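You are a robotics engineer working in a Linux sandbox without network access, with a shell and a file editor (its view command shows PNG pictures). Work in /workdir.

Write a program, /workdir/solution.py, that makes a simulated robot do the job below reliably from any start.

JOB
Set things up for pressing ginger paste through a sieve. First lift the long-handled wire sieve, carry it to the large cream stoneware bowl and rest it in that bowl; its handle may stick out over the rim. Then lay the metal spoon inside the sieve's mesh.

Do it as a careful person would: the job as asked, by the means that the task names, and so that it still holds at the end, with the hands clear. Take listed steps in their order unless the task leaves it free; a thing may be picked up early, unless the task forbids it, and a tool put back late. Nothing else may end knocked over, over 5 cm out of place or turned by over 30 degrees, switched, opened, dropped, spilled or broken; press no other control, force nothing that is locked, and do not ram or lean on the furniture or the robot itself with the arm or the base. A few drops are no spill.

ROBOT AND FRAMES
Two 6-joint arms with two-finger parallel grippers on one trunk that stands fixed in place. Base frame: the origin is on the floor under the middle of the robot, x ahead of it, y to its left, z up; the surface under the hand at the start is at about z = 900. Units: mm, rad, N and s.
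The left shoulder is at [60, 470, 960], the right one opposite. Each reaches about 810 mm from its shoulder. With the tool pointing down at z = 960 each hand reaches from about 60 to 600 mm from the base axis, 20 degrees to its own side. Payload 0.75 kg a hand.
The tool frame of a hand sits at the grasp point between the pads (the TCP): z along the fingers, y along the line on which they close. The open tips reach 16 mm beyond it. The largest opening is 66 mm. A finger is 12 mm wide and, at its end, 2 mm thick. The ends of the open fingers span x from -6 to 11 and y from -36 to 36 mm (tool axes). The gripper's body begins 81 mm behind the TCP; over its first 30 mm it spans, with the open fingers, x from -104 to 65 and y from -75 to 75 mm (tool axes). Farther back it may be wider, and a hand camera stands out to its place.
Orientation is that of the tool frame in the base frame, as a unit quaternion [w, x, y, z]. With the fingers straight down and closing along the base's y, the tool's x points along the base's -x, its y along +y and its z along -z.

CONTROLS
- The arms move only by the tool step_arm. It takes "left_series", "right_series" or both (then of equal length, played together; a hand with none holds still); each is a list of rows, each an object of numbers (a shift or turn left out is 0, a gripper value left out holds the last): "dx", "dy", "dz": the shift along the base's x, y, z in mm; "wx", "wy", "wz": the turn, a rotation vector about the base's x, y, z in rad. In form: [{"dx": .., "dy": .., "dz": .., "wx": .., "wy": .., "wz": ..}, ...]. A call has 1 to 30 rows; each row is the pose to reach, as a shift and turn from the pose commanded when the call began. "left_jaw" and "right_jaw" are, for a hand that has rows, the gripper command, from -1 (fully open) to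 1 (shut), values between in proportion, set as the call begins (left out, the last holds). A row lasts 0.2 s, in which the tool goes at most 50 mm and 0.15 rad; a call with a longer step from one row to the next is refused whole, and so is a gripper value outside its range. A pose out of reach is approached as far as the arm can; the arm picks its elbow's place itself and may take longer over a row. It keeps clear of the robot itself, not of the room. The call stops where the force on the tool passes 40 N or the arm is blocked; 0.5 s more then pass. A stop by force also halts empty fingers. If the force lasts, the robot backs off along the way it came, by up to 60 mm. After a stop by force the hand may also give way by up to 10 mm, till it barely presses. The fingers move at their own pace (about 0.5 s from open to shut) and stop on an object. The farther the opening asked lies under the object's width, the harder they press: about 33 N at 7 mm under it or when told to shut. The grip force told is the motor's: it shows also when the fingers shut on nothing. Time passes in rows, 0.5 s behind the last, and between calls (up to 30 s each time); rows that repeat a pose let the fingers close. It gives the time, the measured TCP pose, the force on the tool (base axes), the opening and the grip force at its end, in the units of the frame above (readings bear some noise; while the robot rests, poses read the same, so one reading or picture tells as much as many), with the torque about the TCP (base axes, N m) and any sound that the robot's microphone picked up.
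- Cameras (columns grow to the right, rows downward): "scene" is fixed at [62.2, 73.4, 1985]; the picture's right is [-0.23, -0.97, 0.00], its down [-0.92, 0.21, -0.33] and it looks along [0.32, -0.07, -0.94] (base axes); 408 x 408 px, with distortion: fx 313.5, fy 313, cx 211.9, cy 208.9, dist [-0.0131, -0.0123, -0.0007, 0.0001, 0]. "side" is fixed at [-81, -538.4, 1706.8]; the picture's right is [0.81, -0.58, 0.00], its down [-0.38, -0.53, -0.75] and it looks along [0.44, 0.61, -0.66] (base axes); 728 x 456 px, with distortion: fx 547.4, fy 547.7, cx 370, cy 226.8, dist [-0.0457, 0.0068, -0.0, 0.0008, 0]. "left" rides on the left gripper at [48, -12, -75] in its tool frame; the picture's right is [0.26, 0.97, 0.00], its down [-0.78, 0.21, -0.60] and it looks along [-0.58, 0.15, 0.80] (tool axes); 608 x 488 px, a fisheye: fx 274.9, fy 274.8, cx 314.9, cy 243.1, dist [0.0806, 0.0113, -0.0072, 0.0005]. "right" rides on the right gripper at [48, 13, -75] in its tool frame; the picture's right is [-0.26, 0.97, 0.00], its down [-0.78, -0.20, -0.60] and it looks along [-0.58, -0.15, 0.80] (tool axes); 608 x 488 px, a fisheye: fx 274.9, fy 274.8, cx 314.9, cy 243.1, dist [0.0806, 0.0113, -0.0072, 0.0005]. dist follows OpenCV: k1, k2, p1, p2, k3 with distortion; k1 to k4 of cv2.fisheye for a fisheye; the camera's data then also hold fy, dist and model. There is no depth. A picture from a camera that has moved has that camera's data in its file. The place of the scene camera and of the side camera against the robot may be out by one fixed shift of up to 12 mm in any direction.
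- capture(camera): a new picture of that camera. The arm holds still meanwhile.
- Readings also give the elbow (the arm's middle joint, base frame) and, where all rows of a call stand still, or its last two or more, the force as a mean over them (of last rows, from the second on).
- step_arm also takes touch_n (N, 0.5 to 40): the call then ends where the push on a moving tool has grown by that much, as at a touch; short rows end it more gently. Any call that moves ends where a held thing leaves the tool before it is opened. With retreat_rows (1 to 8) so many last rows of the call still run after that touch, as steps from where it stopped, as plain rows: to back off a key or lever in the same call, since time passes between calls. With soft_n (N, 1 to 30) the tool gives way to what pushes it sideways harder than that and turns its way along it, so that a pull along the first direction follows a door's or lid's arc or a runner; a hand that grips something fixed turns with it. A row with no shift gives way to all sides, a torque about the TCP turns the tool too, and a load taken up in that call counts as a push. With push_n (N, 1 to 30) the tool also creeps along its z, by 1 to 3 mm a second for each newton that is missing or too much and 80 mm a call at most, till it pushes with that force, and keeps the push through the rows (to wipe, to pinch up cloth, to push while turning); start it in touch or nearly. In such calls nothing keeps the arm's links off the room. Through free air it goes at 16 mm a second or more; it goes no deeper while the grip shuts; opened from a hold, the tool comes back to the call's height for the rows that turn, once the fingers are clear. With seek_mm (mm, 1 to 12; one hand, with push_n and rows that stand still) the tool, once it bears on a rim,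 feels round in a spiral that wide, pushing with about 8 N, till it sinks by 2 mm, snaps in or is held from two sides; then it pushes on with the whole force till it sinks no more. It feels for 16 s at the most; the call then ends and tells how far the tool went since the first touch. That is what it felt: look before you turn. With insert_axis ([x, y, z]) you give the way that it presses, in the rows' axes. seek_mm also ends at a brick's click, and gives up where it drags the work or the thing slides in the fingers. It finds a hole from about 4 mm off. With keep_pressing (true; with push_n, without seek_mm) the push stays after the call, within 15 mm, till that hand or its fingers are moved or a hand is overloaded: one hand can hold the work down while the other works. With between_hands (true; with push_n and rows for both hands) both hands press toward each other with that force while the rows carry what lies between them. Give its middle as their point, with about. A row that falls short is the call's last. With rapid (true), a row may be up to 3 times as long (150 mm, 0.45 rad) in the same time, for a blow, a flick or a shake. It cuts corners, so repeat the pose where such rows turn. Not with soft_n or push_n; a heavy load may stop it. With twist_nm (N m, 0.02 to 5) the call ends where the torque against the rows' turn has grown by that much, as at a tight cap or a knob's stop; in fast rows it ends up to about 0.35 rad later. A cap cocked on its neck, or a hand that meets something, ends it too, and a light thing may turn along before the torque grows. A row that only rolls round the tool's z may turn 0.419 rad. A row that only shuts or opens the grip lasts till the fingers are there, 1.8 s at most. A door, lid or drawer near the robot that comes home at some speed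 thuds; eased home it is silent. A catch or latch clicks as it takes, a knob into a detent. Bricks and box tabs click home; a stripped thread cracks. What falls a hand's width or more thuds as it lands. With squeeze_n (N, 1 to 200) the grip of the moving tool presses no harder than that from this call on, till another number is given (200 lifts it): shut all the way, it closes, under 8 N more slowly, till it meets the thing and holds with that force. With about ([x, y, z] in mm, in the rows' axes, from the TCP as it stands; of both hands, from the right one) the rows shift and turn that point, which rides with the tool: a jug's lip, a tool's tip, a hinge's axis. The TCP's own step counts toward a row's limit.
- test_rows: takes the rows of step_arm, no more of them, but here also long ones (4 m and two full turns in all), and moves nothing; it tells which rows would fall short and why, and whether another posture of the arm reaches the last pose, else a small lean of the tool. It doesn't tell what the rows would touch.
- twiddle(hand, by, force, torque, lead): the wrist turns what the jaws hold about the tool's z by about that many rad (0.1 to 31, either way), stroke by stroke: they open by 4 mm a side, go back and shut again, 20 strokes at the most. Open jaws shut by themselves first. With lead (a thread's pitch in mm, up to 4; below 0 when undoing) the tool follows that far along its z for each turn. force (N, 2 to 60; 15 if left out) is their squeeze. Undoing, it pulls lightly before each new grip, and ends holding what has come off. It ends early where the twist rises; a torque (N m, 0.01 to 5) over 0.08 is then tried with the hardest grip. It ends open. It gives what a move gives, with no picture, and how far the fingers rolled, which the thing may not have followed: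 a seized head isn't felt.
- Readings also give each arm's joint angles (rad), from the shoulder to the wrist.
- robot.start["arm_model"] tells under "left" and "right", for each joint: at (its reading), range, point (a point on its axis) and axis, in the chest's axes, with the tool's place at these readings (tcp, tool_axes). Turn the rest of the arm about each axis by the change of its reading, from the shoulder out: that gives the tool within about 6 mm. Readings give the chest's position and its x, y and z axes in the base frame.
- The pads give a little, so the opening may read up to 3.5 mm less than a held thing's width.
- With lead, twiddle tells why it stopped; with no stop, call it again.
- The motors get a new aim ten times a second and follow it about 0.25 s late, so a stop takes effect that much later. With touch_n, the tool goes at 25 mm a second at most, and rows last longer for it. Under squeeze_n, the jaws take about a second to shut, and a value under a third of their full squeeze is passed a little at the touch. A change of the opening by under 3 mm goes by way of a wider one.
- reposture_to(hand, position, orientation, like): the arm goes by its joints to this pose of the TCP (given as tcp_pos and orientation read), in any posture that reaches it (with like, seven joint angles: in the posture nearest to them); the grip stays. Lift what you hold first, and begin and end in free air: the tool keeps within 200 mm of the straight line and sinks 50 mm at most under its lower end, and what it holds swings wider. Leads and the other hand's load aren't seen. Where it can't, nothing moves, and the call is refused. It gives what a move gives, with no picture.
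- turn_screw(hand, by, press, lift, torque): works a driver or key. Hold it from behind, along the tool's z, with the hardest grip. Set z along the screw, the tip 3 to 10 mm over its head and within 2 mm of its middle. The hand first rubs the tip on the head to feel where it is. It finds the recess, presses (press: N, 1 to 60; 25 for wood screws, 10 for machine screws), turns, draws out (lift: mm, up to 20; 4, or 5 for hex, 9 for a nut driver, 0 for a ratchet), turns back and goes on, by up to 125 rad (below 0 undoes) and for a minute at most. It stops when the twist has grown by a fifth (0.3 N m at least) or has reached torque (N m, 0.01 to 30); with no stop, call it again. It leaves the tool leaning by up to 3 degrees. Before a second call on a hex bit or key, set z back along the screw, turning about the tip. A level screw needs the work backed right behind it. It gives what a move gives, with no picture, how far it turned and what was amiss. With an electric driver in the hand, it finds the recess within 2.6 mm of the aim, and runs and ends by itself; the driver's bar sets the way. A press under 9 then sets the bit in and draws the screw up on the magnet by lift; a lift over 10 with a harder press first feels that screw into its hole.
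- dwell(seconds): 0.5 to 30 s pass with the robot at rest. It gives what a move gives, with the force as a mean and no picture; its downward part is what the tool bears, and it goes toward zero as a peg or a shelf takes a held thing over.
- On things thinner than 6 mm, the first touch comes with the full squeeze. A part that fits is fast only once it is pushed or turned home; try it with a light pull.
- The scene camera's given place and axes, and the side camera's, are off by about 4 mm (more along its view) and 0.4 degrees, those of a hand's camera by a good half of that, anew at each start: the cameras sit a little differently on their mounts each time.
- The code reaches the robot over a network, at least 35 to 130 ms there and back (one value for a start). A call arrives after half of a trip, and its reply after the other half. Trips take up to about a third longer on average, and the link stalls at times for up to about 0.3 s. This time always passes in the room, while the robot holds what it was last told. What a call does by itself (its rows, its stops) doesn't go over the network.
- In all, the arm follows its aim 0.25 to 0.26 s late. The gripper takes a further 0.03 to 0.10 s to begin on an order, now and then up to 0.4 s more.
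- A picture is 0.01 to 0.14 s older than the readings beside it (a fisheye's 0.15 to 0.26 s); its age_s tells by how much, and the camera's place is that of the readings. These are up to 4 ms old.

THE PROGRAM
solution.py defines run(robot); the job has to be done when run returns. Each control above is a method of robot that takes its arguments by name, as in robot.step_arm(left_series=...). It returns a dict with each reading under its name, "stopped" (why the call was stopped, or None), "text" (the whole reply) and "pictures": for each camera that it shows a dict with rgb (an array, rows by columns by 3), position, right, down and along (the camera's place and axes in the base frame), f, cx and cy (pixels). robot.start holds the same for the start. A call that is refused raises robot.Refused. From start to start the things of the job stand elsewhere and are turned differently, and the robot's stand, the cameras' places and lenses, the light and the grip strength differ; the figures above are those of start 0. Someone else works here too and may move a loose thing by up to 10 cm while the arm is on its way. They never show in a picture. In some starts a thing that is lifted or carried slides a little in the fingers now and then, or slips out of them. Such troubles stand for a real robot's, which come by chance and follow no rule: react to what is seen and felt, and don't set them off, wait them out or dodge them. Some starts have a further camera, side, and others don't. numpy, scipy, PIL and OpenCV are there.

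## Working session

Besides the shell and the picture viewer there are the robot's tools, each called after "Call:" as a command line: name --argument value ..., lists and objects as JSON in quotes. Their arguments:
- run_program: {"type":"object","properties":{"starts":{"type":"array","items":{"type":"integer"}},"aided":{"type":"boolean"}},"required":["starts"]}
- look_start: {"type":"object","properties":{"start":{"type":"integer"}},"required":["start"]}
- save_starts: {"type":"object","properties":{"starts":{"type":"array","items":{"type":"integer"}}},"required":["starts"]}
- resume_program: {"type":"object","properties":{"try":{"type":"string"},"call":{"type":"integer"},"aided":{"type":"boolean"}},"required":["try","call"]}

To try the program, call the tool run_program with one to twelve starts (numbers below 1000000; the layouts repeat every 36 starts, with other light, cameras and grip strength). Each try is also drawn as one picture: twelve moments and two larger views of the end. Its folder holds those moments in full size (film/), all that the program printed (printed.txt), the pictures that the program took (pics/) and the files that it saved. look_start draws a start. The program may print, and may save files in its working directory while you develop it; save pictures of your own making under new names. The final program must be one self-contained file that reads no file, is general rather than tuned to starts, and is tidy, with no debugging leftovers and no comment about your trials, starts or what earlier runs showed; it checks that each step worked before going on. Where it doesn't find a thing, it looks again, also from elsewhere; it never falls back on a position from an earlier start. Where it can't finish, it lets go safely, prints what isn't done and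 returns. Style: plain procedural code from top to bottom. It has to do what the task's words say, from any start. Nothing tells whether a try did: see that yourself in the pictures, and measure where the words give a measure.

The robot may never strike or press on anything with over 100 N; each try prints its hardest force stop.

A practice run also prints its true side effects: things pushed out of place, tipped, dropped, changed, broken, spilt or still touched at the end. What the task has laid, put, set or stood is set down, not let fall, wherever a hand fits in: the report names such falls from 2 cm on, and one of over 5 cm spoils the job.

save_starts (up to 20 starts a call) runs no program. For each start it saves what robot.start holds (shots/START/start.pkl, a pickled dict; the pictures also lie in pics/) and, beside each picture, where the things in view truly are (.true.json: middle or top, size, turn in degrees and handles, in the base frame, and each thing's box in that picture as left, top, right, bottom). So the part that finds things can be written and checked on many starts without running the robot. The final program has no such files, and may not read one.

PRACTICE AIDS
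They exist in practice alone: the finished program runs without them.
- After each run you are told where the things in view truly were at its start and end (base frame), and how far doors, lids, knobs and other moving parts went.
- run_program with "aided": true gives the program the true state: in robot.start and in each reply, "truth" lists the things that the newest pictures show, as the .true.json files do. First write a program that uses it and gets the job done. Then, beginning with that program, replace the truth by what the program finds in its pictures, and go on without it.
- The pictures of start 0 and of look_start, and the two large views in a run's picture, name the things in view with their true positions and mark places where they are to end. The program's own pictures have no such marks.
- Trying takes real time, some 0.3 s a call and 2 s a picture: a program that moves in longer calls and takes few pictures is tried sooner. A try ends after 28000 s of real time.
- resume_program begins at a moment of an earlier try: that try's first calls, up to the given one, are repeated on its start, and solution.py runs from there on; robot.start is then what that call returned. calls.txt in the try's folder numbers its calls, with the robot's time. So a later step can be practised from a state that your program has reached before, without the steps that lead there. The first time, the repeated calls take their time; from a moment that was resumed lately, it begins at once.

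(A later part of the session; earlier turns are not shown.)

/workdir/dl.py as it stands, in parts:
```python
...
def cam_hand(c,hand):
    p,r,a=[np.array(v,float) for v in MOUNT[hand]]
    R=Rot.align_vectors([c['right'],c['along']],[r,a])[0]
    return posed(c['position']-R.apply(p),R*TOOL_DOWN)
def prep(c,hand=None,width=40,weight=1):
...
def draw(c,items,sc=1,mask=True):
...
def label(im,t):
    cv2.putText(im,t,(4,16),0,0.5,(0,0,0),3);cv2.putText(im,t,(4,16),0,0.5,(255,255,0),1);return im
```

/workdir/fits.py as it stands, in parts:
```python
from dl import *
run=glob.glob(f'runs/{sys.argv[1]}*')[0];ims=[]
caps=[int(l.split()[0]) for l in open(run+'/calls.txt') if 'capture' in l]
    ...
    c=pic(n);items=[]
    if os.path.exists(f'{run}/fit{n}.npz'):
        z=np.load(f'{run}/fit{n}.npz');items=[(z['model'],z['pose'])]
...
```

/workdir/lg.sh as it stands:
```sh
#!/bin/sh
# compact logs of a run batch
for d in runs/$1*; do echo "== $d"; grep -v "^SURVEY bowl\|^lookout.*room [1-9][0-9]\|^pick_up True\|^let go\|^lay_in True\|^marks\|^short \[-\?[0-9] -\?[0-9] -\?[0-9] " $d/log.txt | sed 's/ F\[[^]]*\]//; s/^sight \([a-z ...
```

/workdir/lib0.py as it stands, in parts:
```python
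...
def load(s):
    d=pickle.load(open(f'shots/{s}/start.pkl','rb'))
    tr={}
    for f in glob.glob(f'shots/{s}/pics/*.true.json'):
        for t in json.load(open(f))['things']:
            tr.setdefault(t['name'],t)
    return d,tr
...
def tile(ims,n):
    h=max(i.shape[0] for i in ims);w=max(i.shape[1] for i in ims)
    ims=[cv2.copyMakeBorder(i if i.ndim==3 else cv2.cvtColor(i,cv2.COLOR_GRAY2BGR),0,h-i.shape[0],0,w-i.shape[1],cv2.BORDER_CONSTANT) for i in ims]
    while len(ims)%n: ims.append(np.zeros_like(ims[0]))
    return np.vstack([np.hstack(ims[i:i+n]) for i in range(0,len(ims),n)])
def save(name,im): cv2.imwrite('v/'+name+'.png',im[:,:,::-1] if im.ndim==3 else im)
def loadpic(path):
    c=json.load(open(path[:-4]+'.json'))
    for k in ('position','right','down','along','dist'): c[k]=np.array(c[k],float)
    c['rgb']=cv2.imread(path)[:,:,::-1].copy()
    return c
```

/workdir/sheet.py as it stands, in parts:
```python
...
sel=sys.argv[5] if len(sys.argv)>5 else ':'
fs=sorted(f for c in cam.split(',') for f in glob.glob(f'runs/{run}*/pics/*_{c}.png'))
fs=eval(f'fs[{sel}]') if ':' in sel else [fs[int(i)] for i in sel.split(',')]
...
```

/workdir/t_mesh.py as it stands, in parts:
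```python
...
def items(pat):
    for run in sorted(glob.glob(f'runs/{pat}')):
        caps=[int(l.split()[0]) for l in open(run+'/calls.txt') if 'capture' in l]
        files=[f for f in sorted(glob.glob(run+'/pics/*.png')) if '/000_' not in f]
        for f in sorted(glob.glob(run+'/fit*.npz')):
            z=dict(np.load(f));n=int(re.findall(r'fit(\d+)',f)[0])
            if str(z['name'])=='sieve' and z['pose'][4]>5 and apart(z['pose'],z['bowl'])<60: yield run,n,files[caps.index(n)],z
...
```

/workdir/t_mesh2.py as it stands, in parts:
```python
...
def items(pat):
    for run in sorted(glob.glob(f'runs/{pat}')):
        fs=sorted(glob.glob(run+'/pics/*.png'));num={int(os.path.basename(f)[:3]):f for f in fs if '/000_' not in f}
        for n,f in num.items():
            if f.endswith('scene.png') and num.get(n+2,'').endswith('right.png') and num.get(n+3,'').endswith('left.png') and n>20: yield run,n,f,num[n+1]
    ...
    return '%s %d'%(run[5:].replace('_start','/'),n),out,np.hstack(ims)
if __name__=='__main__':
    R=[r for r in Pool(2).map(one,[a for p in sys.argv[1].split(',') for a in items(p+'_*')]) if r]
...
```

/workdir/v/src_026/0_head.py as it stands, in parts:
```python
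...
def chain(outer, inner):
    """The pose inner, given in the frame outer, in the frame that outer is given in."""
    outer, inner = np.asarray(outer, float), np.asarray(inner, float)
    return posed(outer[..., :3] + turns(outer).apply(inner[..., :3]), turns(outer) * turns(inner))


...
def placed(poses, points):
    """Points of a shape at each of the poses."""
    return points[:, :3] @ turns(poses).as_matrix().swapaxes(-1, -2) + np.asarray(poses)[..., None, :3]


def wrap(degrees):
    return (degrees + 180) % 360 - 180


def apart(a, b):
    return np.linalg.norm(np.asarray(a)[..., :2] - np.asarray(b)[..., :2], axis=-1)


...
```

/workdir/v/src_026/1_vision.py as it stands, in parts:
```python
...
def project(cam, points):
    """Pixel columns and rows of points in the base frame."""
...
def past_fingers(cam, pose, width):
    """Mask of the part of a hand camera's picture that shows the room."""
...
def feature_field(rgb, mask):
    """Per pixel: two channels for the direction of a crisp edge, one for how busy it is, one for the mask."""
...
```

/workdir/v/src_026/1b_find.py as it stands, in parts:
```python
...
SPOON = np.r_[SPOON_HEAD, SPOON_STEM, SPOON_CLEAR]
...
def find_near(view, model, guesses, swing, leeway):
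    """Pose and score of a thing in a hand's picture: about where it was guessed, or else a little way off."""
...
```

```bash
cd /workdir; ./lg.sh 029 | head -70; grep -n "SURVEY bowl" runs/029*/log.txt | cut -c1-260 | head -3
```

```text
== runs/029_start123
SURVEY spoon 0.60 [10 -8 -2 -0]
PLAN spoon cost 21.3 right [66 13 15 -104 54 -0] via [561 -72 896 152 4 16]
  see spoon 0.43 err [-5 -6 -1 -0 3 -9] pic 10
  see spoon 0.48 err [-16 -7 -2 8 7 12] pic 14
  see spoon 0.52 err [-17 -7 -3 9 6 12] pic 16
touch True t230 r [564 40 913 51 55 -0] w3.2 g0 dz -2
dragged t238 r [478 -40 959 49 40 0] w3.2 g0 spoon [648 27 900 151 -2 14]
SURVEY spoon 0.63 [3 -4 -1 2]
PLAN spoon cost 21.6 right [65 13 15 -101 54 -0] via [557 -69 897 150 3 16]
  see spoon 0.44 err [-7 -4 -1 3 6 -21] pic 39
  see spoon 0.43 err [-25 -9 -1 8 8 -13] pic 44
  see spoon 0.48 err [-25 -14 -0 9 9 -9] pic 47
touch True t290 r [561 33 913 54 55 -0] w4.3 g0 dz -2
dragged t298 r [478 -44 960 49 40 0] w4.3 g0 spoon [648 27 900 151 -2 14]
SURVEY spoon 0.65 [8 -7 0 2]
PLAN spoon cost 21.5 right [66 13 15 -102 54 0] via [560 -71 897 151 3 16]
  see spoon 0.42 err [-8 -3 -2 2 5 -21] pic 70
  see spoon 0.46 err [-17 -1 -3 7 8 -13] pic 74
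touch True t344 r [568 46 931 48 55 2] w3.1 g0 dz 16
dragged t352 r [481 -36 960 48 40 1] w3.1 g0 spoon [648 27 900 151 -2 14]
SURVEY spoon 0.62 [7 -6 -0 2]
PLAN spoon cost 21.6 right [66 13 15 -102 54 -0] via [560 -71 897 150 3 16]
  see spoon 0.44 err [-8 -4 -1 4 6 -22] pic 97
  see spoon 0.44 err [-25 -7 -1 9 8 -14] pic 101
  see spoon 0.50 err [-22 -9 -2 11 9 -10] pic 103
touch True t403 r [563 36 913 54 55 -1] w4.1 g1 dz -3
dragged t410 r [477 -42 960 49 40 -1] w4.1 g0 spoon [648 27 900 151 -2 14]
SURVEY spoon 0.64 [4 -4 -1 2]
PLAN spoon cost 21.8 right [65 13 15 -100 54 0] via [574 -84 897 149 3 16]
  see spoon 0.43 err [-6 -5 -1 0 4 -22] pic 126
  see spoon 0.43 err [-19 -6 -2 5 7 -14] pic 131
  see spoon 0.46 err [-23 -8 -2 6 9 -9] pic 134
touch True t462 r [563 42 913 51 55 -0] w3.1 g0 dz -3
dragged t470 r [493 -53 958 50 40 -0] w3.1 g0 spoon [648 28 900 151 -2 14]
SURVEY spoon 0.68 [14 -11 -0 2]
PLAN spoon cost 21.8 right [67 12 15 -108 54 -0] via [583 -89 895 150 5 15]
  see spoon 0.44 err [-4 -4 -2 3 6 -22] pic 158
  see spoon 0.44 err [-19 -6 -2 4 8 -12] pic 162
  see spoon 0.44 err [-25 -7 0 7 9 -11] pic 165
touch True t521 r [560 41 933 45 55 1] w3.2 g0 dz 17
dragged t529 r [485 -47 960 44 40 1] w3.2 g0 spoon [648 28 900 151 -2 14]
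SURVEY spoon 0.68 [14 -11 -0 2]
PLAN spoon cost 22.6 right [66 13 15 -102 54 -0] via [566 -74 897 150 3 16]
  see spoon 0.41 err [-6 -5 -1 -1 3 -22] pic 187
  see spoon 0.45 err [-16 -3 -2 4 7 -12] pic 191
  see spoon 0.45 err [-20 -6 -1 3 8 -10] pic 193
touch True t578 r [566 47 932 46 55 1] w3.4 g0 dz 17
dragged t585 r [474 -34 959 49 39 0] w3.4 g0 spoon [648 28 900 151 -2 14]
SURVEY spoon 0.64 [14 -11 -0 2]
PLAN spoon cost 22.8 right [66 13 15 -102 54 0] via [566 -74 897 150 3 16]
  see spoon 0.42 err [-7 -6 -1 4 7 -21] pic 215
  see spoon 0.44 err [-20 -6 -2 7 7 -15] pic 219
  see spoon 0.45 err [-20 -4 -3 8 8 -12] pic 221
touch True t634 r [564 42 929 52 55 1] w4.3 g0 dz 14
dragged t641 r [477 -35 960 49 40 -0] w4.3 g0 spoon [648 28 900 151 -2 14]
SURVEY spoon 0.66 [14 -11 -0 2]
PLAN spoon cost 22.9 right [66 13 15 -102 54 0] via [566 -74 897 150 3 16]
  see spoon 0.42 err [-6 -4 -2 4 6 -19] pic 244
  see spoon 0.45 err [-20 -6 -2 7 7 -14] pic 248
  see spoon 0.45 err [-19 -4 -3 7 9 -12] pic 250
touch True t694 r [566 43 913 53 55 0] w3.2 g0 dz -3
dragged t702 r [481 -33 960 49 40 -0] w3.2 g0 spoon [649 29 900 149 -2 14]
SURVEY spoon 0.59 [4 -5 1 2]
PLAN spoon cost 22.1 right [64 13 15 -96 54 0] via [558 -69 899 150 2 16]
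  see spoon 0.40 err [-9 -7 -1 6 7 -21] pic 274
  see spoon 0.44 err [-22 -8 -3 9 7 -15] pic 278
  see spoon 0.48 err [-23 -7 -3 10 7 -15] pic 280
touch True t752 r [564 39 912 59 55 0] w4.0 g1 dz -3
dragged t760 r [480 -39 961 54 40 -0] w3.8 g0 spoon [649 29 900 149 -2 14]
1:SURVEY bowl 1.70 [4 -5 0 0] | sieve_in_bowl 0.98 [5 -6 -1 -1] | sieve 0.64 [52 -175 -149 -23] | rea 2.4[583 -292] | jar 0.1[382 251] | bot 0.1[298 190] | tub 0.2[366 105] | pan 1.6[723 197]
11:SURVEY bowl 1.71 [4 -5 0 0] | sieve_in_bowl 0.99 [5 -6 -1 -1] | sieve 0.62 [52 -174 -149 -23] | rea 2.4[582 -291] | jar 0.1[434 40] | bot 0.1[298 189] | tub 0.2[362 98] | pan 1.4[724 200]
21:SURVEY bowl 1.71 [4 -5 0 0] | sieve_in_bowl 0.99 [4 -7 -1 -1] | sieve 0.63 [52 -175 -149 -23] | rea 2.4[581 -292] | jar 0.1[396 256] | bot 0.1[298 189] | tub 0.2[366 103] | pan 1.6[723 198]
```

View /workdir/runs/029_start123/film.png

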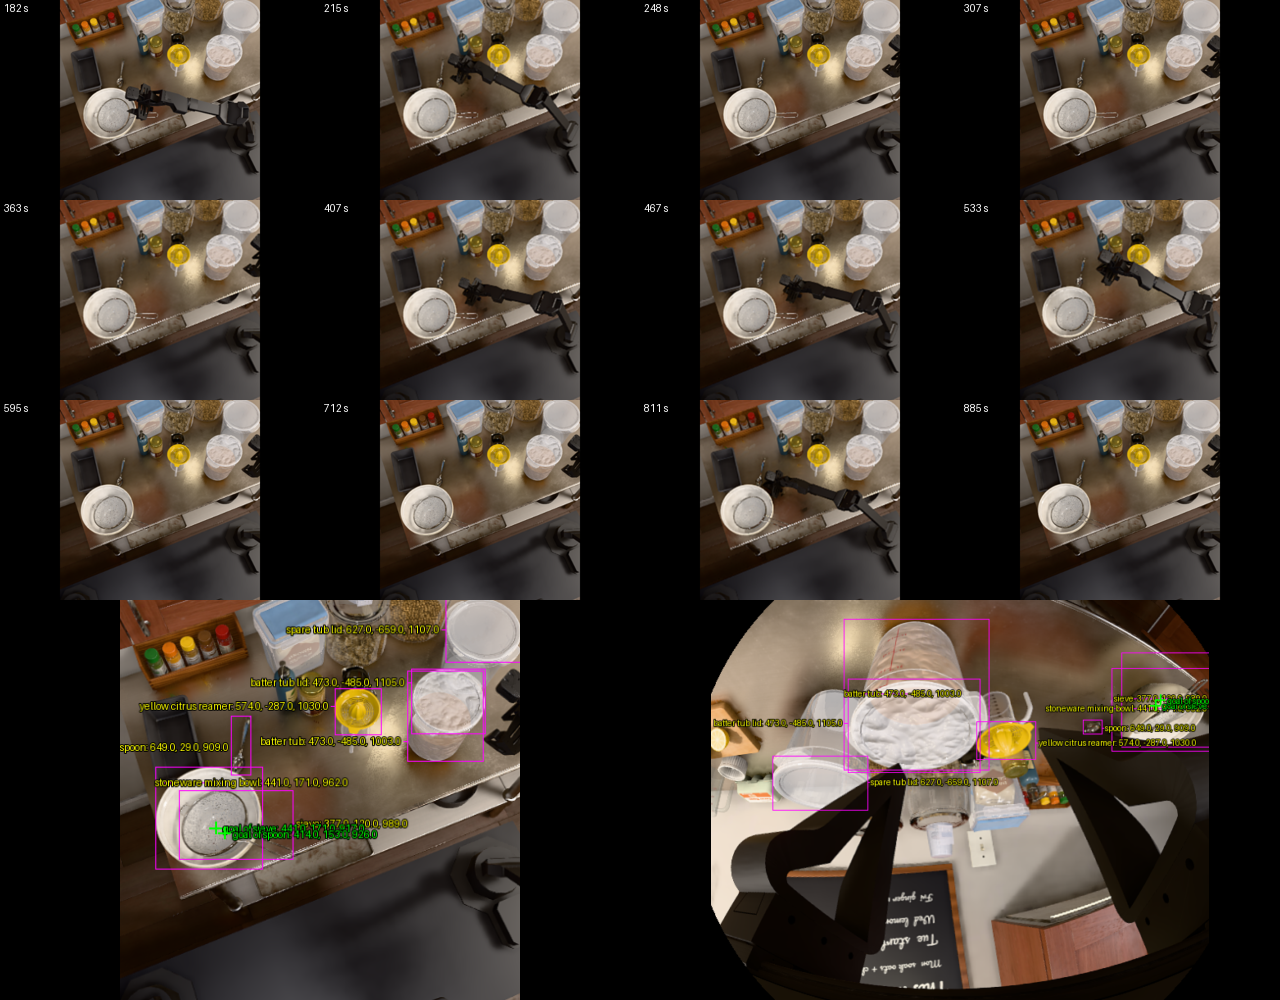

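```bash
cd /workdir; cat dl.py | tail -20; cat > t_close.py <<'E'
from dl import *
from multiprocessing import Pool
np.set_printoptions(precision=0)
def one(a):
    run,n=a
    caps=[int(l.split()[0]) for l in open(run+'/calls.txt') if 'capture' in l]
    files=[f for f in sorted(glob.glob(run+'/pics/*.png')) if '/000_' not in f]
    z=np.load(f'{run}/fit{n}.npz')
    if str(z['name'])!='spoon': return
    off=100 if '029' in run else 0
    if off: caps=[c for c in caps if c>off]; files=files[-len(caps):]
    c=loadpic(files[caps.index(n+off)])
    m=np.pad(np.ones(np.subtract(c['rgb'].shape[:2],2),np.uint8),1)&past_fingers(c,z['hand'],float(z['width']))
    v=dict(c,field=feature_field(c['rgb'],m),weight=1.)
    tr=z['truth']
    if apart(z['guess'],tr)>35 or abs(wrap(z['guess'][3]-tr[3]))>20: return
    d=tr[:3]-c['position'];el=np.degrees(np.arctan2(-d[2],np.hypot(d[0],d[1])));az=np.degrees(np.arctan2(d[1],d[0]))
    out='%s %3d h%3.0f el%2.0f rel%4.0f'%(run[5:],n,-d[2],el,wrap(tr[3]-az))
    R=Rot.from_euler('z',-az,degrees=True)
    for lee in eval(sys.argv[2]):
        p,s=find_near(v,SPOON,[z['guess']],0 if z['hand'][2]<975 else 32,lee)
        e=wrap(p-tr);e[:3]=R.apply((chain(p,[20,0,0,0,0,0])-chain(tr*[1,1,1,1,0,0],[20,0,0,0,0,0]))[:3])
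        out+=' | %.2f '%s+' '.join('%3.0f'%q for q in np.r_[e[:4],p[4:]])
    return out
jobs=[(r,int(re.findall(r'fit(\d+)',f)[0])) for k in sys.argv[1].split(',') for r in sorted(glob.glob(f'runs/{k}*')) for f in glob.glob(r+'/fit*.npz')]
jobs.sort()
for l in Pool(2).map(one,jobs):
    if l: print(l)
E
OMP_NUM_THREADS=1 python t_close.py 025,026,029 "(3,8,20)"
```

```text
def cam_hand(c,hand):
    p,r,a=[np.array(v,float) for v in MOUNT[hand]]
    R=Rot.align_vectors([c['right'],c['along']],[r,a])[0]
    return posed(c['position']-R.apply(p),R*TOOL_DOWN)
def prep(c,hand=None,width=40,weight=1):
    if hand: c['mask']=past_fingers(c,cam_hand(c,hand),width)
    else: c['mask']=np.ones(c['rgb'].shape[:2],np.uint8)
    c['mask'][[0,-1]]=0;c['mask'][:,[0,-1]]=0;c['weight']=weight
    c['field']=feature_field(c['rgb'],c['mask']);return c
def draw(c,items,sc=1,mask=True):
    im=c['rgb'].copy()
    if mask and 'mask' in c: im[(cv2.dilate(c['mask'],np.ones((3,3)))-c['mask'])>0]=(0,160,255)
    im=cv2.resize(im,None,fx=sc,fy=sc,interpolation=cv2.INTER_CUBIC if sc>1 else cv2.INTER_AREA).copy()
    for model,pose in items:
        if pose is None: continue
        u,v=project(c,placed(pose,model))
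        for a,b,w in zip(u,v,model[:,6]+model[:,7] if model.shape[1]>6 else np.ones(len(u))): cv2.circle(im,(int((a+.5)*sc),int((b+.5)*sc)),1,(0,255,0) if w>0 else (255,0,0),-1)
    return im
def label(im,t):
    cv2.putText(im,t,(4,16),0,0.5,(0,0,0),3);cv2.putText(im,t,(4,16),0,0.5,(255,255,0),1);return im
025_start19  91 h162 el48 rel -25 | 0.45   7  -1   6  -2  10   2 | 0.45   5  -1   9  -2   8   2 | 0.45  -2   0  14  -1   7   2
025_start19  94 h 81 el49 rel -21 | 0.34  17  -0   2  -2  11   0 | 0.37  26  -1  -4  -3  12   1 | 0.37  26  -1  -4  -3  13   1
025_start19 130 h122 el43 rel -12 | 0.49  17   2   3   2   8  -2 | 0.48  29   2  -3   3   4  -1 | 0.49  30   2  -4   3   5  -1
025_start19 134 h 82 el54 rel -29 | 0.28  10  -0   3  -1   9  -2 | 0.29  35  -5 -11  -0   6  -1 | 0.30  40  -6 -14  -1   7   1
025_start20  76 h148 el44 rel-153 | 0.54   5   1   1   1  -1   2 | 0.54   5   2   2   0   1   1 | 0.54   5   2   3   0   1   1
025_start20  94 h140 el40 rel-133 | 0.48   7  -0  -1   4  -2   4 | 0.48   7  -0  -1   4  -2   4 | 0.48   7  -0  -1   4  -2   4
025_start20  98 h 74 el34 rel-139 | 0.29   3 -13  -1   3   3   5 | 0.33  10 -22  -8   1   3   8 | 0.36  12 -25 -11  -3   6   7
025_start20 111 h141 el40 rel-133 | 0.47   5   2   1   1  -1   7 | 0.47   2   4   4   2  -0   7 | 0.47   2   4   5   2  -0   7
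025_start20 115 h 64 el30 rel-136 | 0.34  -5  -4   2  -2   1  -5 | 0.34  -6  -4   2  -1   0  -5 | 0.34  -6  -4   2  -1   0  -5
025_start20 128 h139 el39 rel-133 | 0.46   8   0  -2   5  -2   4 | 0.46   9  -0  -3   5  -2   5 | 0.46   9  -0  -3   5  -2   5
025_start20 131 h 76 el35 rel-139 | 0.33   6 -16  -2   2   4   7 | 0.38  12 -25 -10  -2   5   8 | 0.38  15 -26 -12  -2   4   8
025_start20 145 h141 el40 rel-131 | 0.45   5   1   0   4  -1   4 | 0.45   3   1   2   3  -1   4 | 0.45   3   1   2   3  -1   4
025_start20 147 h 73 el30 rel-137 | 0.35   1  -6  -2  -1  -1  -2 | 0.39  11 -20 -11   1  -1  -6 | 0.35   2  -7  -2  -1  -1  -2
025_start20 159 h139 el39 rel-132 | 0.47   4   1   1   2  -0   7 | 0.47 -10  -2  13   3   1   7 | 0.48  16  -3  -8   7  -3   8
025_start20 162 h 75 el34 rel-136 | 0.36   1 -21  -4  -3   5   5 | 0.36  13 -21  -9  -1   5   8 | 0.36   1 -22  -4  -3   5   5
025_start20 166 h 68 el26 rel-131 | 0.31  -1 -10  -1 -10   2  -0 | 0.33   2 -16  -4 -16   4  -1 | 0.33   2 -16  -4 -16   4  -1
025_start20 178 h141 el40 rel-133 | 0.45   4   3   2   2  -1   6 | 0.46  -5   3   9  -0   1   5 | 0.46  -5   3   9  -0   1   5
025_start20 182 h 71 el33 rel-138 | 0.33   1 -20  -3  -1   4   5 | 0.36  12 -27 -15   1  -2  -5 | 0.32   1 -21  -3  -1   4   4
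025_start20 195 h140 el39 rel-133 | 0.46   3  -2   1   4  -2   5 | 0.47  -4   1   7   1   0   6 | 0.47  -5   1   8   1   0   6
025_start20 198 h 74 el33 rel-140 | 0.29   6 -14  -2   1   4   4 | 0.35  14 -25 -11  -3   5   7 | 0.35  15 -25 -12  -3   5   7
025_start20 201 h 73 el30 rel-137 | 0.32  -2 -31  -7 -10   6  -5 | 0.35  22 -32 -20  -5   0  -3 | 0.30  -6  -4   3  -5   2  -6
025_start6  98 h137 el42 rel  56 | 0.43  -8  -2  -4  -5   3  -0 | 0.45  -5  -2  -6  -4   4  -0 | 0.45  -5  -2  -6  -4   4  -0
025_start6 102 h 65 el26 rel  31 | 0.37  12  -4   5  -5   4   0 | 0.37  11  -4   5  -5   4   0 | 0.37  10  -4   5  -6   4   0
025_start6 121 h130 el41 rel  34 | 0.48  -3   4   3  -3   4   1 | 0.48  -4   4   4  -3   3   1 | 0.48  -5   4   5  -4   3   1
025_start6 124 h 66 el27 rel  31 | 0.38  11  -5   1  -5   4   0 | 0.38  11  -5   1  -5   4   0 | 0.38  11  -5   1  -5   4   0
025_start6 127 h 68 el30 rel  29 | 0.44  12  -3   1  -4   4   1 | 0.44  13  -3   1  -4   5   1 | 0.44  13  -3   0  -4   5   1
025_start6 173 h132 el43 rel  42 | 0.46  -7   2   5  -3   5  -2 | 0.45  -8   2   6  -4   4  -1 | 0.45  -8   2   6  -4   4  -1
025_start6 176 h 70 el29 rel  37 | 0.36  13  -4  -0  -6   4   0 | 0.36  14  -4  -1  -6   4  -0 | 0.36  13  -4  -1  -6   4   0
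025_start6 179 h 70 el33 rel  39 | 0.36  15   0  -1  -6   3   3 | 0.36  15   0  -2  -6   3   3 | 0.36  15   0  -1  -6   3   3
025_start7  71 h152 el46 rel-151 | 0.51  15  -3  -1   2  -5   0 | 0.51   9  -2   5   1  -3  -1 | 0.51   9  -2   5   1  -3  -1
025_start7  73 h 97 el48 rel-146 | 0.38  17  -2  -6   2  -5   1 | 0.41  20  -5 -12   3  -7   2 | 0.41  20  -5 -12   3  -7   2
026_start119  85 h147 el49 rel  21 | 0.43   2  -6  -1  -1   1  -3 | 0.44   4  -6  -2  -0   2  -3 | 0.44   4  -6  -3  -0   3  -3
026_start119  90 h 94 el42 rel   4 | 0.45  -6  -8   1  -1   6  -1 | 0.47   9  -9  -7  -1   4  -3 | 0.51  27  -9 -17  -1   7  -3
026_start119 127 h180 el45 rel  53 | 0.43  -2   1   2   0   3  -7 | 0.43  -3   1   3   0   2  -7 | 0.43  -3   1   3  -0   2  -6
026_start119 131 h 88 el42 rel  13 | 0.44   5   8  -5  -1  -5  -2 | 0.46  16   9 -13  -1  -3  -3 | 0.46  18   9 -15  -1  -2  -2
026_start123 110 h115 el33 rel 130 | 0.43  -5  -1   2  -1   3  -6 | 0.43  -5  -1   2  -1   3  -6 | 0.44  11   4  -8  -6   1  -7
026_start123 115 h 52 el17 rel 140 | 0.31  -3  11  -5   3   1   1 | 0.31  -1  12  -7   2   1   1 | 0.31  -1  12  -7   2   1   1
026_start123 119 h 63 el21 rel 144 | 0.40 -11   5  -3   4   4   1 | 0.40 -27   6   4   5   7   5 | 0.40 -27   6   4   5   7   5
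026_start123 147 h183 el46 rel-172 | 0.25   0  -1  -1  -3   6   3 | 0.25   4  -1  -6  -3   4   3 | 0.26   9  -1 -12  -3   4   2
026_start123 152 h 89 el42 rel-175 | 0.32  12  15  -1  -2   4  -1 | 0.35  22  16 -12  -2   0  -0 | 0.35  22  16 -13  -2   0  -0
026_start123 157 h 84 el41 rel-170 | 0.32  15  16  -4  -2   2   1 | 0.33  18  16  -7  -2   1   0 | 0.34  40  19 -20  -1  -1   2
026_start20  93 h152 el45 rel-168 | 0.51   9   2   2   1  -3   0 | 0.52   7   2   4   1  -2   0 | 0.52  -2   3  12  -0  -1   1
026_start20  98 h 97 el46 rel-141 | 0.41   4  -4  -4   1  -2   1 | 0.44  15  -6 -15   3  -3   4 | 0.44  16  -6 -16   4  -3   4
026_start20 101 h 95 el43 rel-147 | 0.46  10  -5  -8   0   0   1 | 0.49  13  -6 -13   0   0   3 | 0.50  15  -7 -15  -0   1   4
029_start123  10 h115 el34 rel 114 | 0.44  -5  -0  -2  -1   2  -9 | 0.45   1   2  -6  -1   3  -9 | 0.46   1   2  -7  -2   3  -9
029_start123  14 h 53 el16 rel 128 | 0.39  -9   7  -6   2   3  -0 | 0.49 -18  -1  -0   8   7  12 | 0.49 -18  -1  -0   8   7  13
029_start123  16 h 53 el15 rel 129 | 0.52 -20  -1  -1   9   7  12 | 0.52 -19  -1  -1   9   7  12 | 0.52 -19  -1  -1   9   7  12
029_start123  39 h115 el33 rel 112 | 0.45  -6   1  -2   3   3  -7 | 0.46  -3   2  -4   2   3  -9 | 0.46  -3   2  -4   2   3  -9
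029_start123  44 h 56 el17 rel 123 | 0.43 -28   2   2   8   6   1 | 0.43 -27   2   1   8   6   1 | 0.43 -28   2   2   8   6   1
029_start123  47 h 54 el15 rel 124 | 0.44 -29   2   1   8   6   1 | 0.43 -21   5  -2   7   5  -1 | 0.48 -30  -3   2   9   7   5
029_start123  70 h114 el33 rel 111 | 0.45  -3   2  -4  -0   2  -9 | 0.45  -1   3  -6   0   2  -9 | 0.45  -1   3  -6   0   2  -9
029_start123  74 h 51 el16 rel 126 | 0.45 -20   4  -0   7   6   1 | 0.46 -17   5  -1   7   6   1 | 0.46 -16   5  -2   6   6   1
029_start123  97 h114 el33 rel 111 | 0.46  -5   2  -3   3   3  -9 | 0.47  -2   2  -5   2   2 -10 | 0.47   1   4  -7  -1   1 -10
029_start123 101 h 52 el16 rel 123 | 0.44 -28   3   1   9   6  -0 | 0.44 -28   3   1   9   6  -0 | 0.44 -27   3   1   9   6  -0
029_start123 103 h 54 el15 rel 124 | 0.43 -22   5  -1   8   6   1 | 0.50 -26  -1   1  11   7   4 | 0.50 -26  -1   1  11   7   4
029_start123 126 h115 el33 rel 112 | 0.44  -6   1  -2   4   4  -8 | 0.45  -5   1  -3   3   4  -9 | 0.45  -4   2  -4   3   3  -9
029_start123 131 h 53 el16 rel 125 | 0.43 -21   2  -0   5   5  -0 | 0.43 -21   2  -0   5   5  -0 | 0.43 -21   2  -0   5   5  -0
029_start123 134 h 54 el15 rel 126 | 0.45 -25   2  -0   5   7   3 | 0.43 -22   3  -2   4   5  -1 | 0.43 -22   3  -2   4   5  -1
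029_start123 158 h114 el33 rel 114 | 0.46  -3   1  -4   1   3  -9 | 0.47  -1   1  -5   1   2  -9 | 0.47  -0   1  -5   1   2  -9
029_start123 162 h 52 el16 rel 128 | 0.50 -20  -3   1   9   7   5 | 0.50 -20  -3   1   9   7   4 | 0.44 -17   3  -1   5   6   1
029_start123 165 h 58 el17 rel 131 | 0.48 -20  -2   1   6   8   5 | 0.43 -22   2   1   5   6   3 | 0.49 -23  -5   3   8   8   6
029_start123 187 h114 el34 rel 109 | 0.43  -3   2  -4   1   2  -8 | 0.44  -1   2  -5   0   2  -9 | 0.44  -0   2  -5   0   2  -9
029_start123 191 h 52 el16 rel 128 | 0.45 -18   2  -0   4   6   2 | 0.45 -15   3  -1   3   6   3 | 0.45 -14   3  -1   3   6   3
029_start123 193 h 55 el16 rel 129 | 0.44 -21   1   1   3   6   4 | 0.44 -20   1   1   3   6   4 | 0.43 -19   2  -0   3   5   2
029_start123 215 h114 el33 rel 109 | 0.43  -7  -0  -2   3   4  -8 | 0.45   4   4  -9  -2   0  -9 | 0.45   3   4  -9  -2   1 -10
029_start123 219 h 52 el16 rel 123 | 0.44 -22   2  -0   7   5  -0 | 0.44 -22   3  -1   7   5  -0 | 0.44 -21   3  -1   7   5  -0
029_start123 221 h 53 el15 rel 125 | 0.50 -23  -2  -0  10   7   4 | 0.45 -19   4  -2   7   6   2 | 0.45 -19   4  -2   7   6   1
029_start123 244 h113 el33 rel 109 | 0.44  -6   1  -2   3   3  -7 | 0.44  -3   1  -4   2   3  -8 | 0.44  -3   2  -4   1   3  -8
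029_start123 248 h 53 el16 rel 123 | 0.45 -23   2  -0   7   5   0 | 0.45 -22   2  -1   7   5   0 | 0.45 -22   2  -1   7   5   0
029_start123 250 h 53 el15 rel 124 | 0.51 -28  -3   1   9   8   5 | 0.45 -20   4  -1   7   6   1 | 0.46 -18   4  -1   7   6   3
029_start123 274 h115 el33 rel 105 | 0.42  -7   4  -4   2   3  -8 | 0.45   3   5 -10  -2   0 -10 | 0.46   8   2 -12  -1   2 -10
029_start123 278 h 52 el16 rel 116 | 0.44 -27   3  -1   9   5  -1 | 0.48  -6   1  -7   6   5  -2 | 0.48  -6   1  -7   6   5  -3
029_start123 280 h 53 el15 rel 118 | 0.48 -27   3  -1  10   5  -1 | 0.47 -25   4  -1   9   5  -1 | 0.47 -25   4  -1   9   5  -2
029_start123 303 h114 el33 rel 105 | 0.43 -10  -1  -1   3   3 -10 | 0.45   3   4  -9  -0   1 -10 | 0.46   3   4  -9  -0   1 -11
029_start123 307 h 53 el16 rel 118 | 0.43 -23   8  -0   7   5   0 | 0.43 -19   8  -2   6   5   1 | 0.46  -6   1  -5   4   4  -2
029_start123 309 h 53 el16 rel 121 | 0.44 -28   3   0   8   5  -1 | 0.44 -29   2   0   8   5  -1 | 0.44 -28   2   0   8   5  -1
029_start123 332 h114 el33 rel 105 | 0.43  -4  -1  -4  -0   1  -8 | 0.44   1   2  -8   0   2  -9 | 0.47   9   1 -13  -2   1 -11
029_start123 337 h 54 el17 rel 125 | 0.43 -16   5  -1   1   4   2 | 0.43 -16   6  -1   1   4   2 | 0.43 -16   5  -1   1   4   2
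029_start123 339 h 54 el16 rel 128 | 0.42 -17   7  -1  -0   5   2 | 0.43 -11   6  -4  -0   3  -1 | 0.43 -11   6  -4  -0   3  -1
```

```bash
cd /workdir; cat > fits2.py <<'E'
from dl import *
run=glob.glob(f'runs/{sys.argv[1]}*')[0];ims=[];off=int(sys.argv[3])
caps=[int(l.split()[0]) for l in open(run+'/calls.txt') if 'capture' in l]
files=[f for f in sorted(glob.glob(run+'/pics/*.png')) if '/000_' not in f]
caps=[c for c in caps if c>off]; files=files[-len(caps):]
for n in eval(sys.argv[2]):
    c=loadpic(files[caps.index(n+off)]);z=np.load(f'{run}/fit{n}.npz');m=z['model'];m=m[m[:,6]>0]
    a=draw(c,[],2);b=draw(c,[(m,z['pose']),(m*[1,1,1,1,1,1,-1,1],z['truth']*[1,1,1,1,0,0])],2)
    u,v=project(c,placed(z['pose'],m));x0=int(np.clip(2*u.mean()-350,0,a.shape[1]-700));y0=int(np.clip(2*v.mean()-200,0,a.shape[0]-400))
    ims+=[label(a[y0:y0+400,x0:x0+700].copy(),str(n)),b[y0:y0+400,x0:x0+700]]
save('a',tile(ims,2))
E
OMP_NUM_THREADS=1 python fits2.py 029 "[10,16,44]" 100
```

```text
(no output)
```

View /workdir/v/a.png

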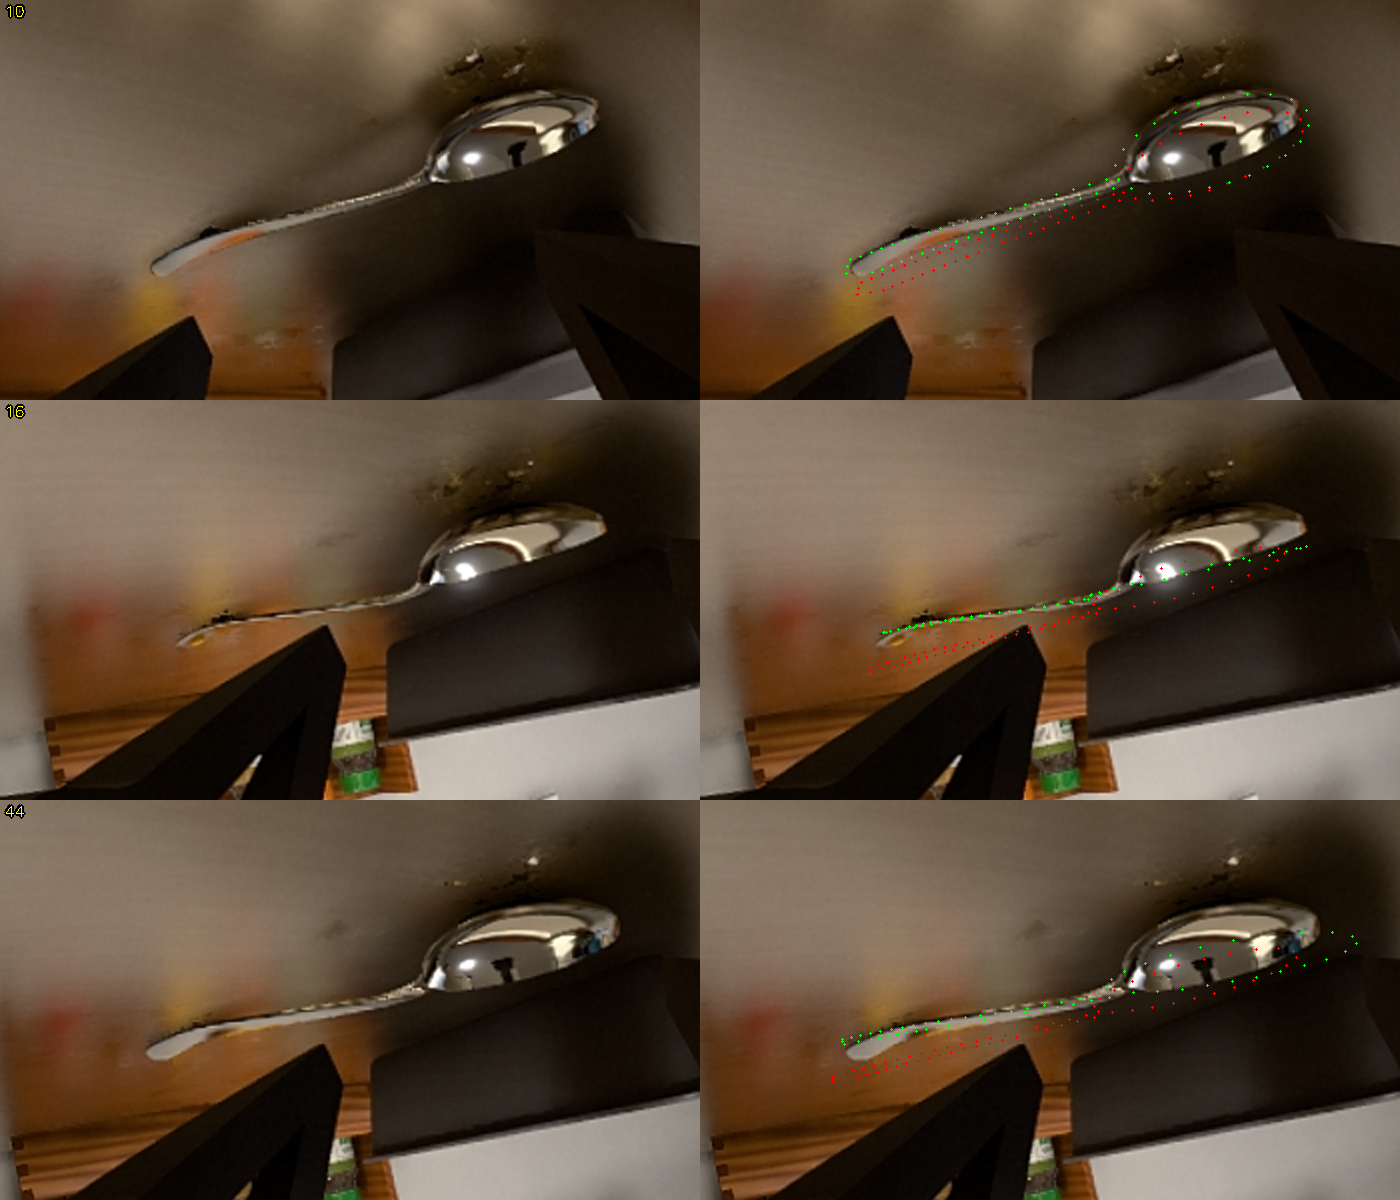

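```bash
cd /workdir; cat > t_rect.py <<'E'
from dl import *
def getpic(run,n):
    run=glob.glob(f'runs/{run}*')[0];off=100 if '029' in run else 0
    caps=[int(l.split()[0]) for l in open(run+'/calls.txt') if 'capture' in l]
    files=[f for f in sorted(glob.glob(run+'/pics/*.png')) if '/000_' not in f]
    caps=[c for c in caps if c>off]; files=files[-len(caps):]
    return loadpic(files[caps.index(n+off)]),np.load(f'{run}/fit{n}.npz')
def rect(c,pose,side,S=6,z=0):
    X,Y=np.meshgrid(np.arange(-110*S,110*S)/S,np.arange(30*S,(-15 if side else -30)*S,-1)/S)
    P=np.stack([X,0*X,Y] if side else [X,Y,0*X+z],-1).reshape(-1,3)
    u,v=project(c,placed(pose,P));im=cv2.remap(c['rgb'],u.reshape(X.shape),v.reshape(X.shape),cv2.INTER_CUBIC)
    im=(255*(im/255.)**.7).astype(np.uint8)
    for x in range(-100,101,10):
        for y in range(-30,31,10): cv2.circle(im,((x+110)*S,(30-y)*S),2 if x%50==0 or y==0 else 1,(0,255,0),-1)
    return im
if __name__=='__main__':
    ims=[]
    for run,n in (('029',16),('029',14),('026_start123',115)):
        c,z=getpic(run,n);ims.append(rect(c,z['truth']*[1,1,1,1,0,0]+[0,0,-6,0,0,0],True))
    for run,n in (('026_start119',85),('025_start20',76)):
        c,z=getpic(run,n);ims.append(rect(c,z['pose'],False,z=11))
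    save('a',np.vstack(ims))
E
OMP_NUM_THREADS=1 python t_rect.py
```

```text
(no output)
```

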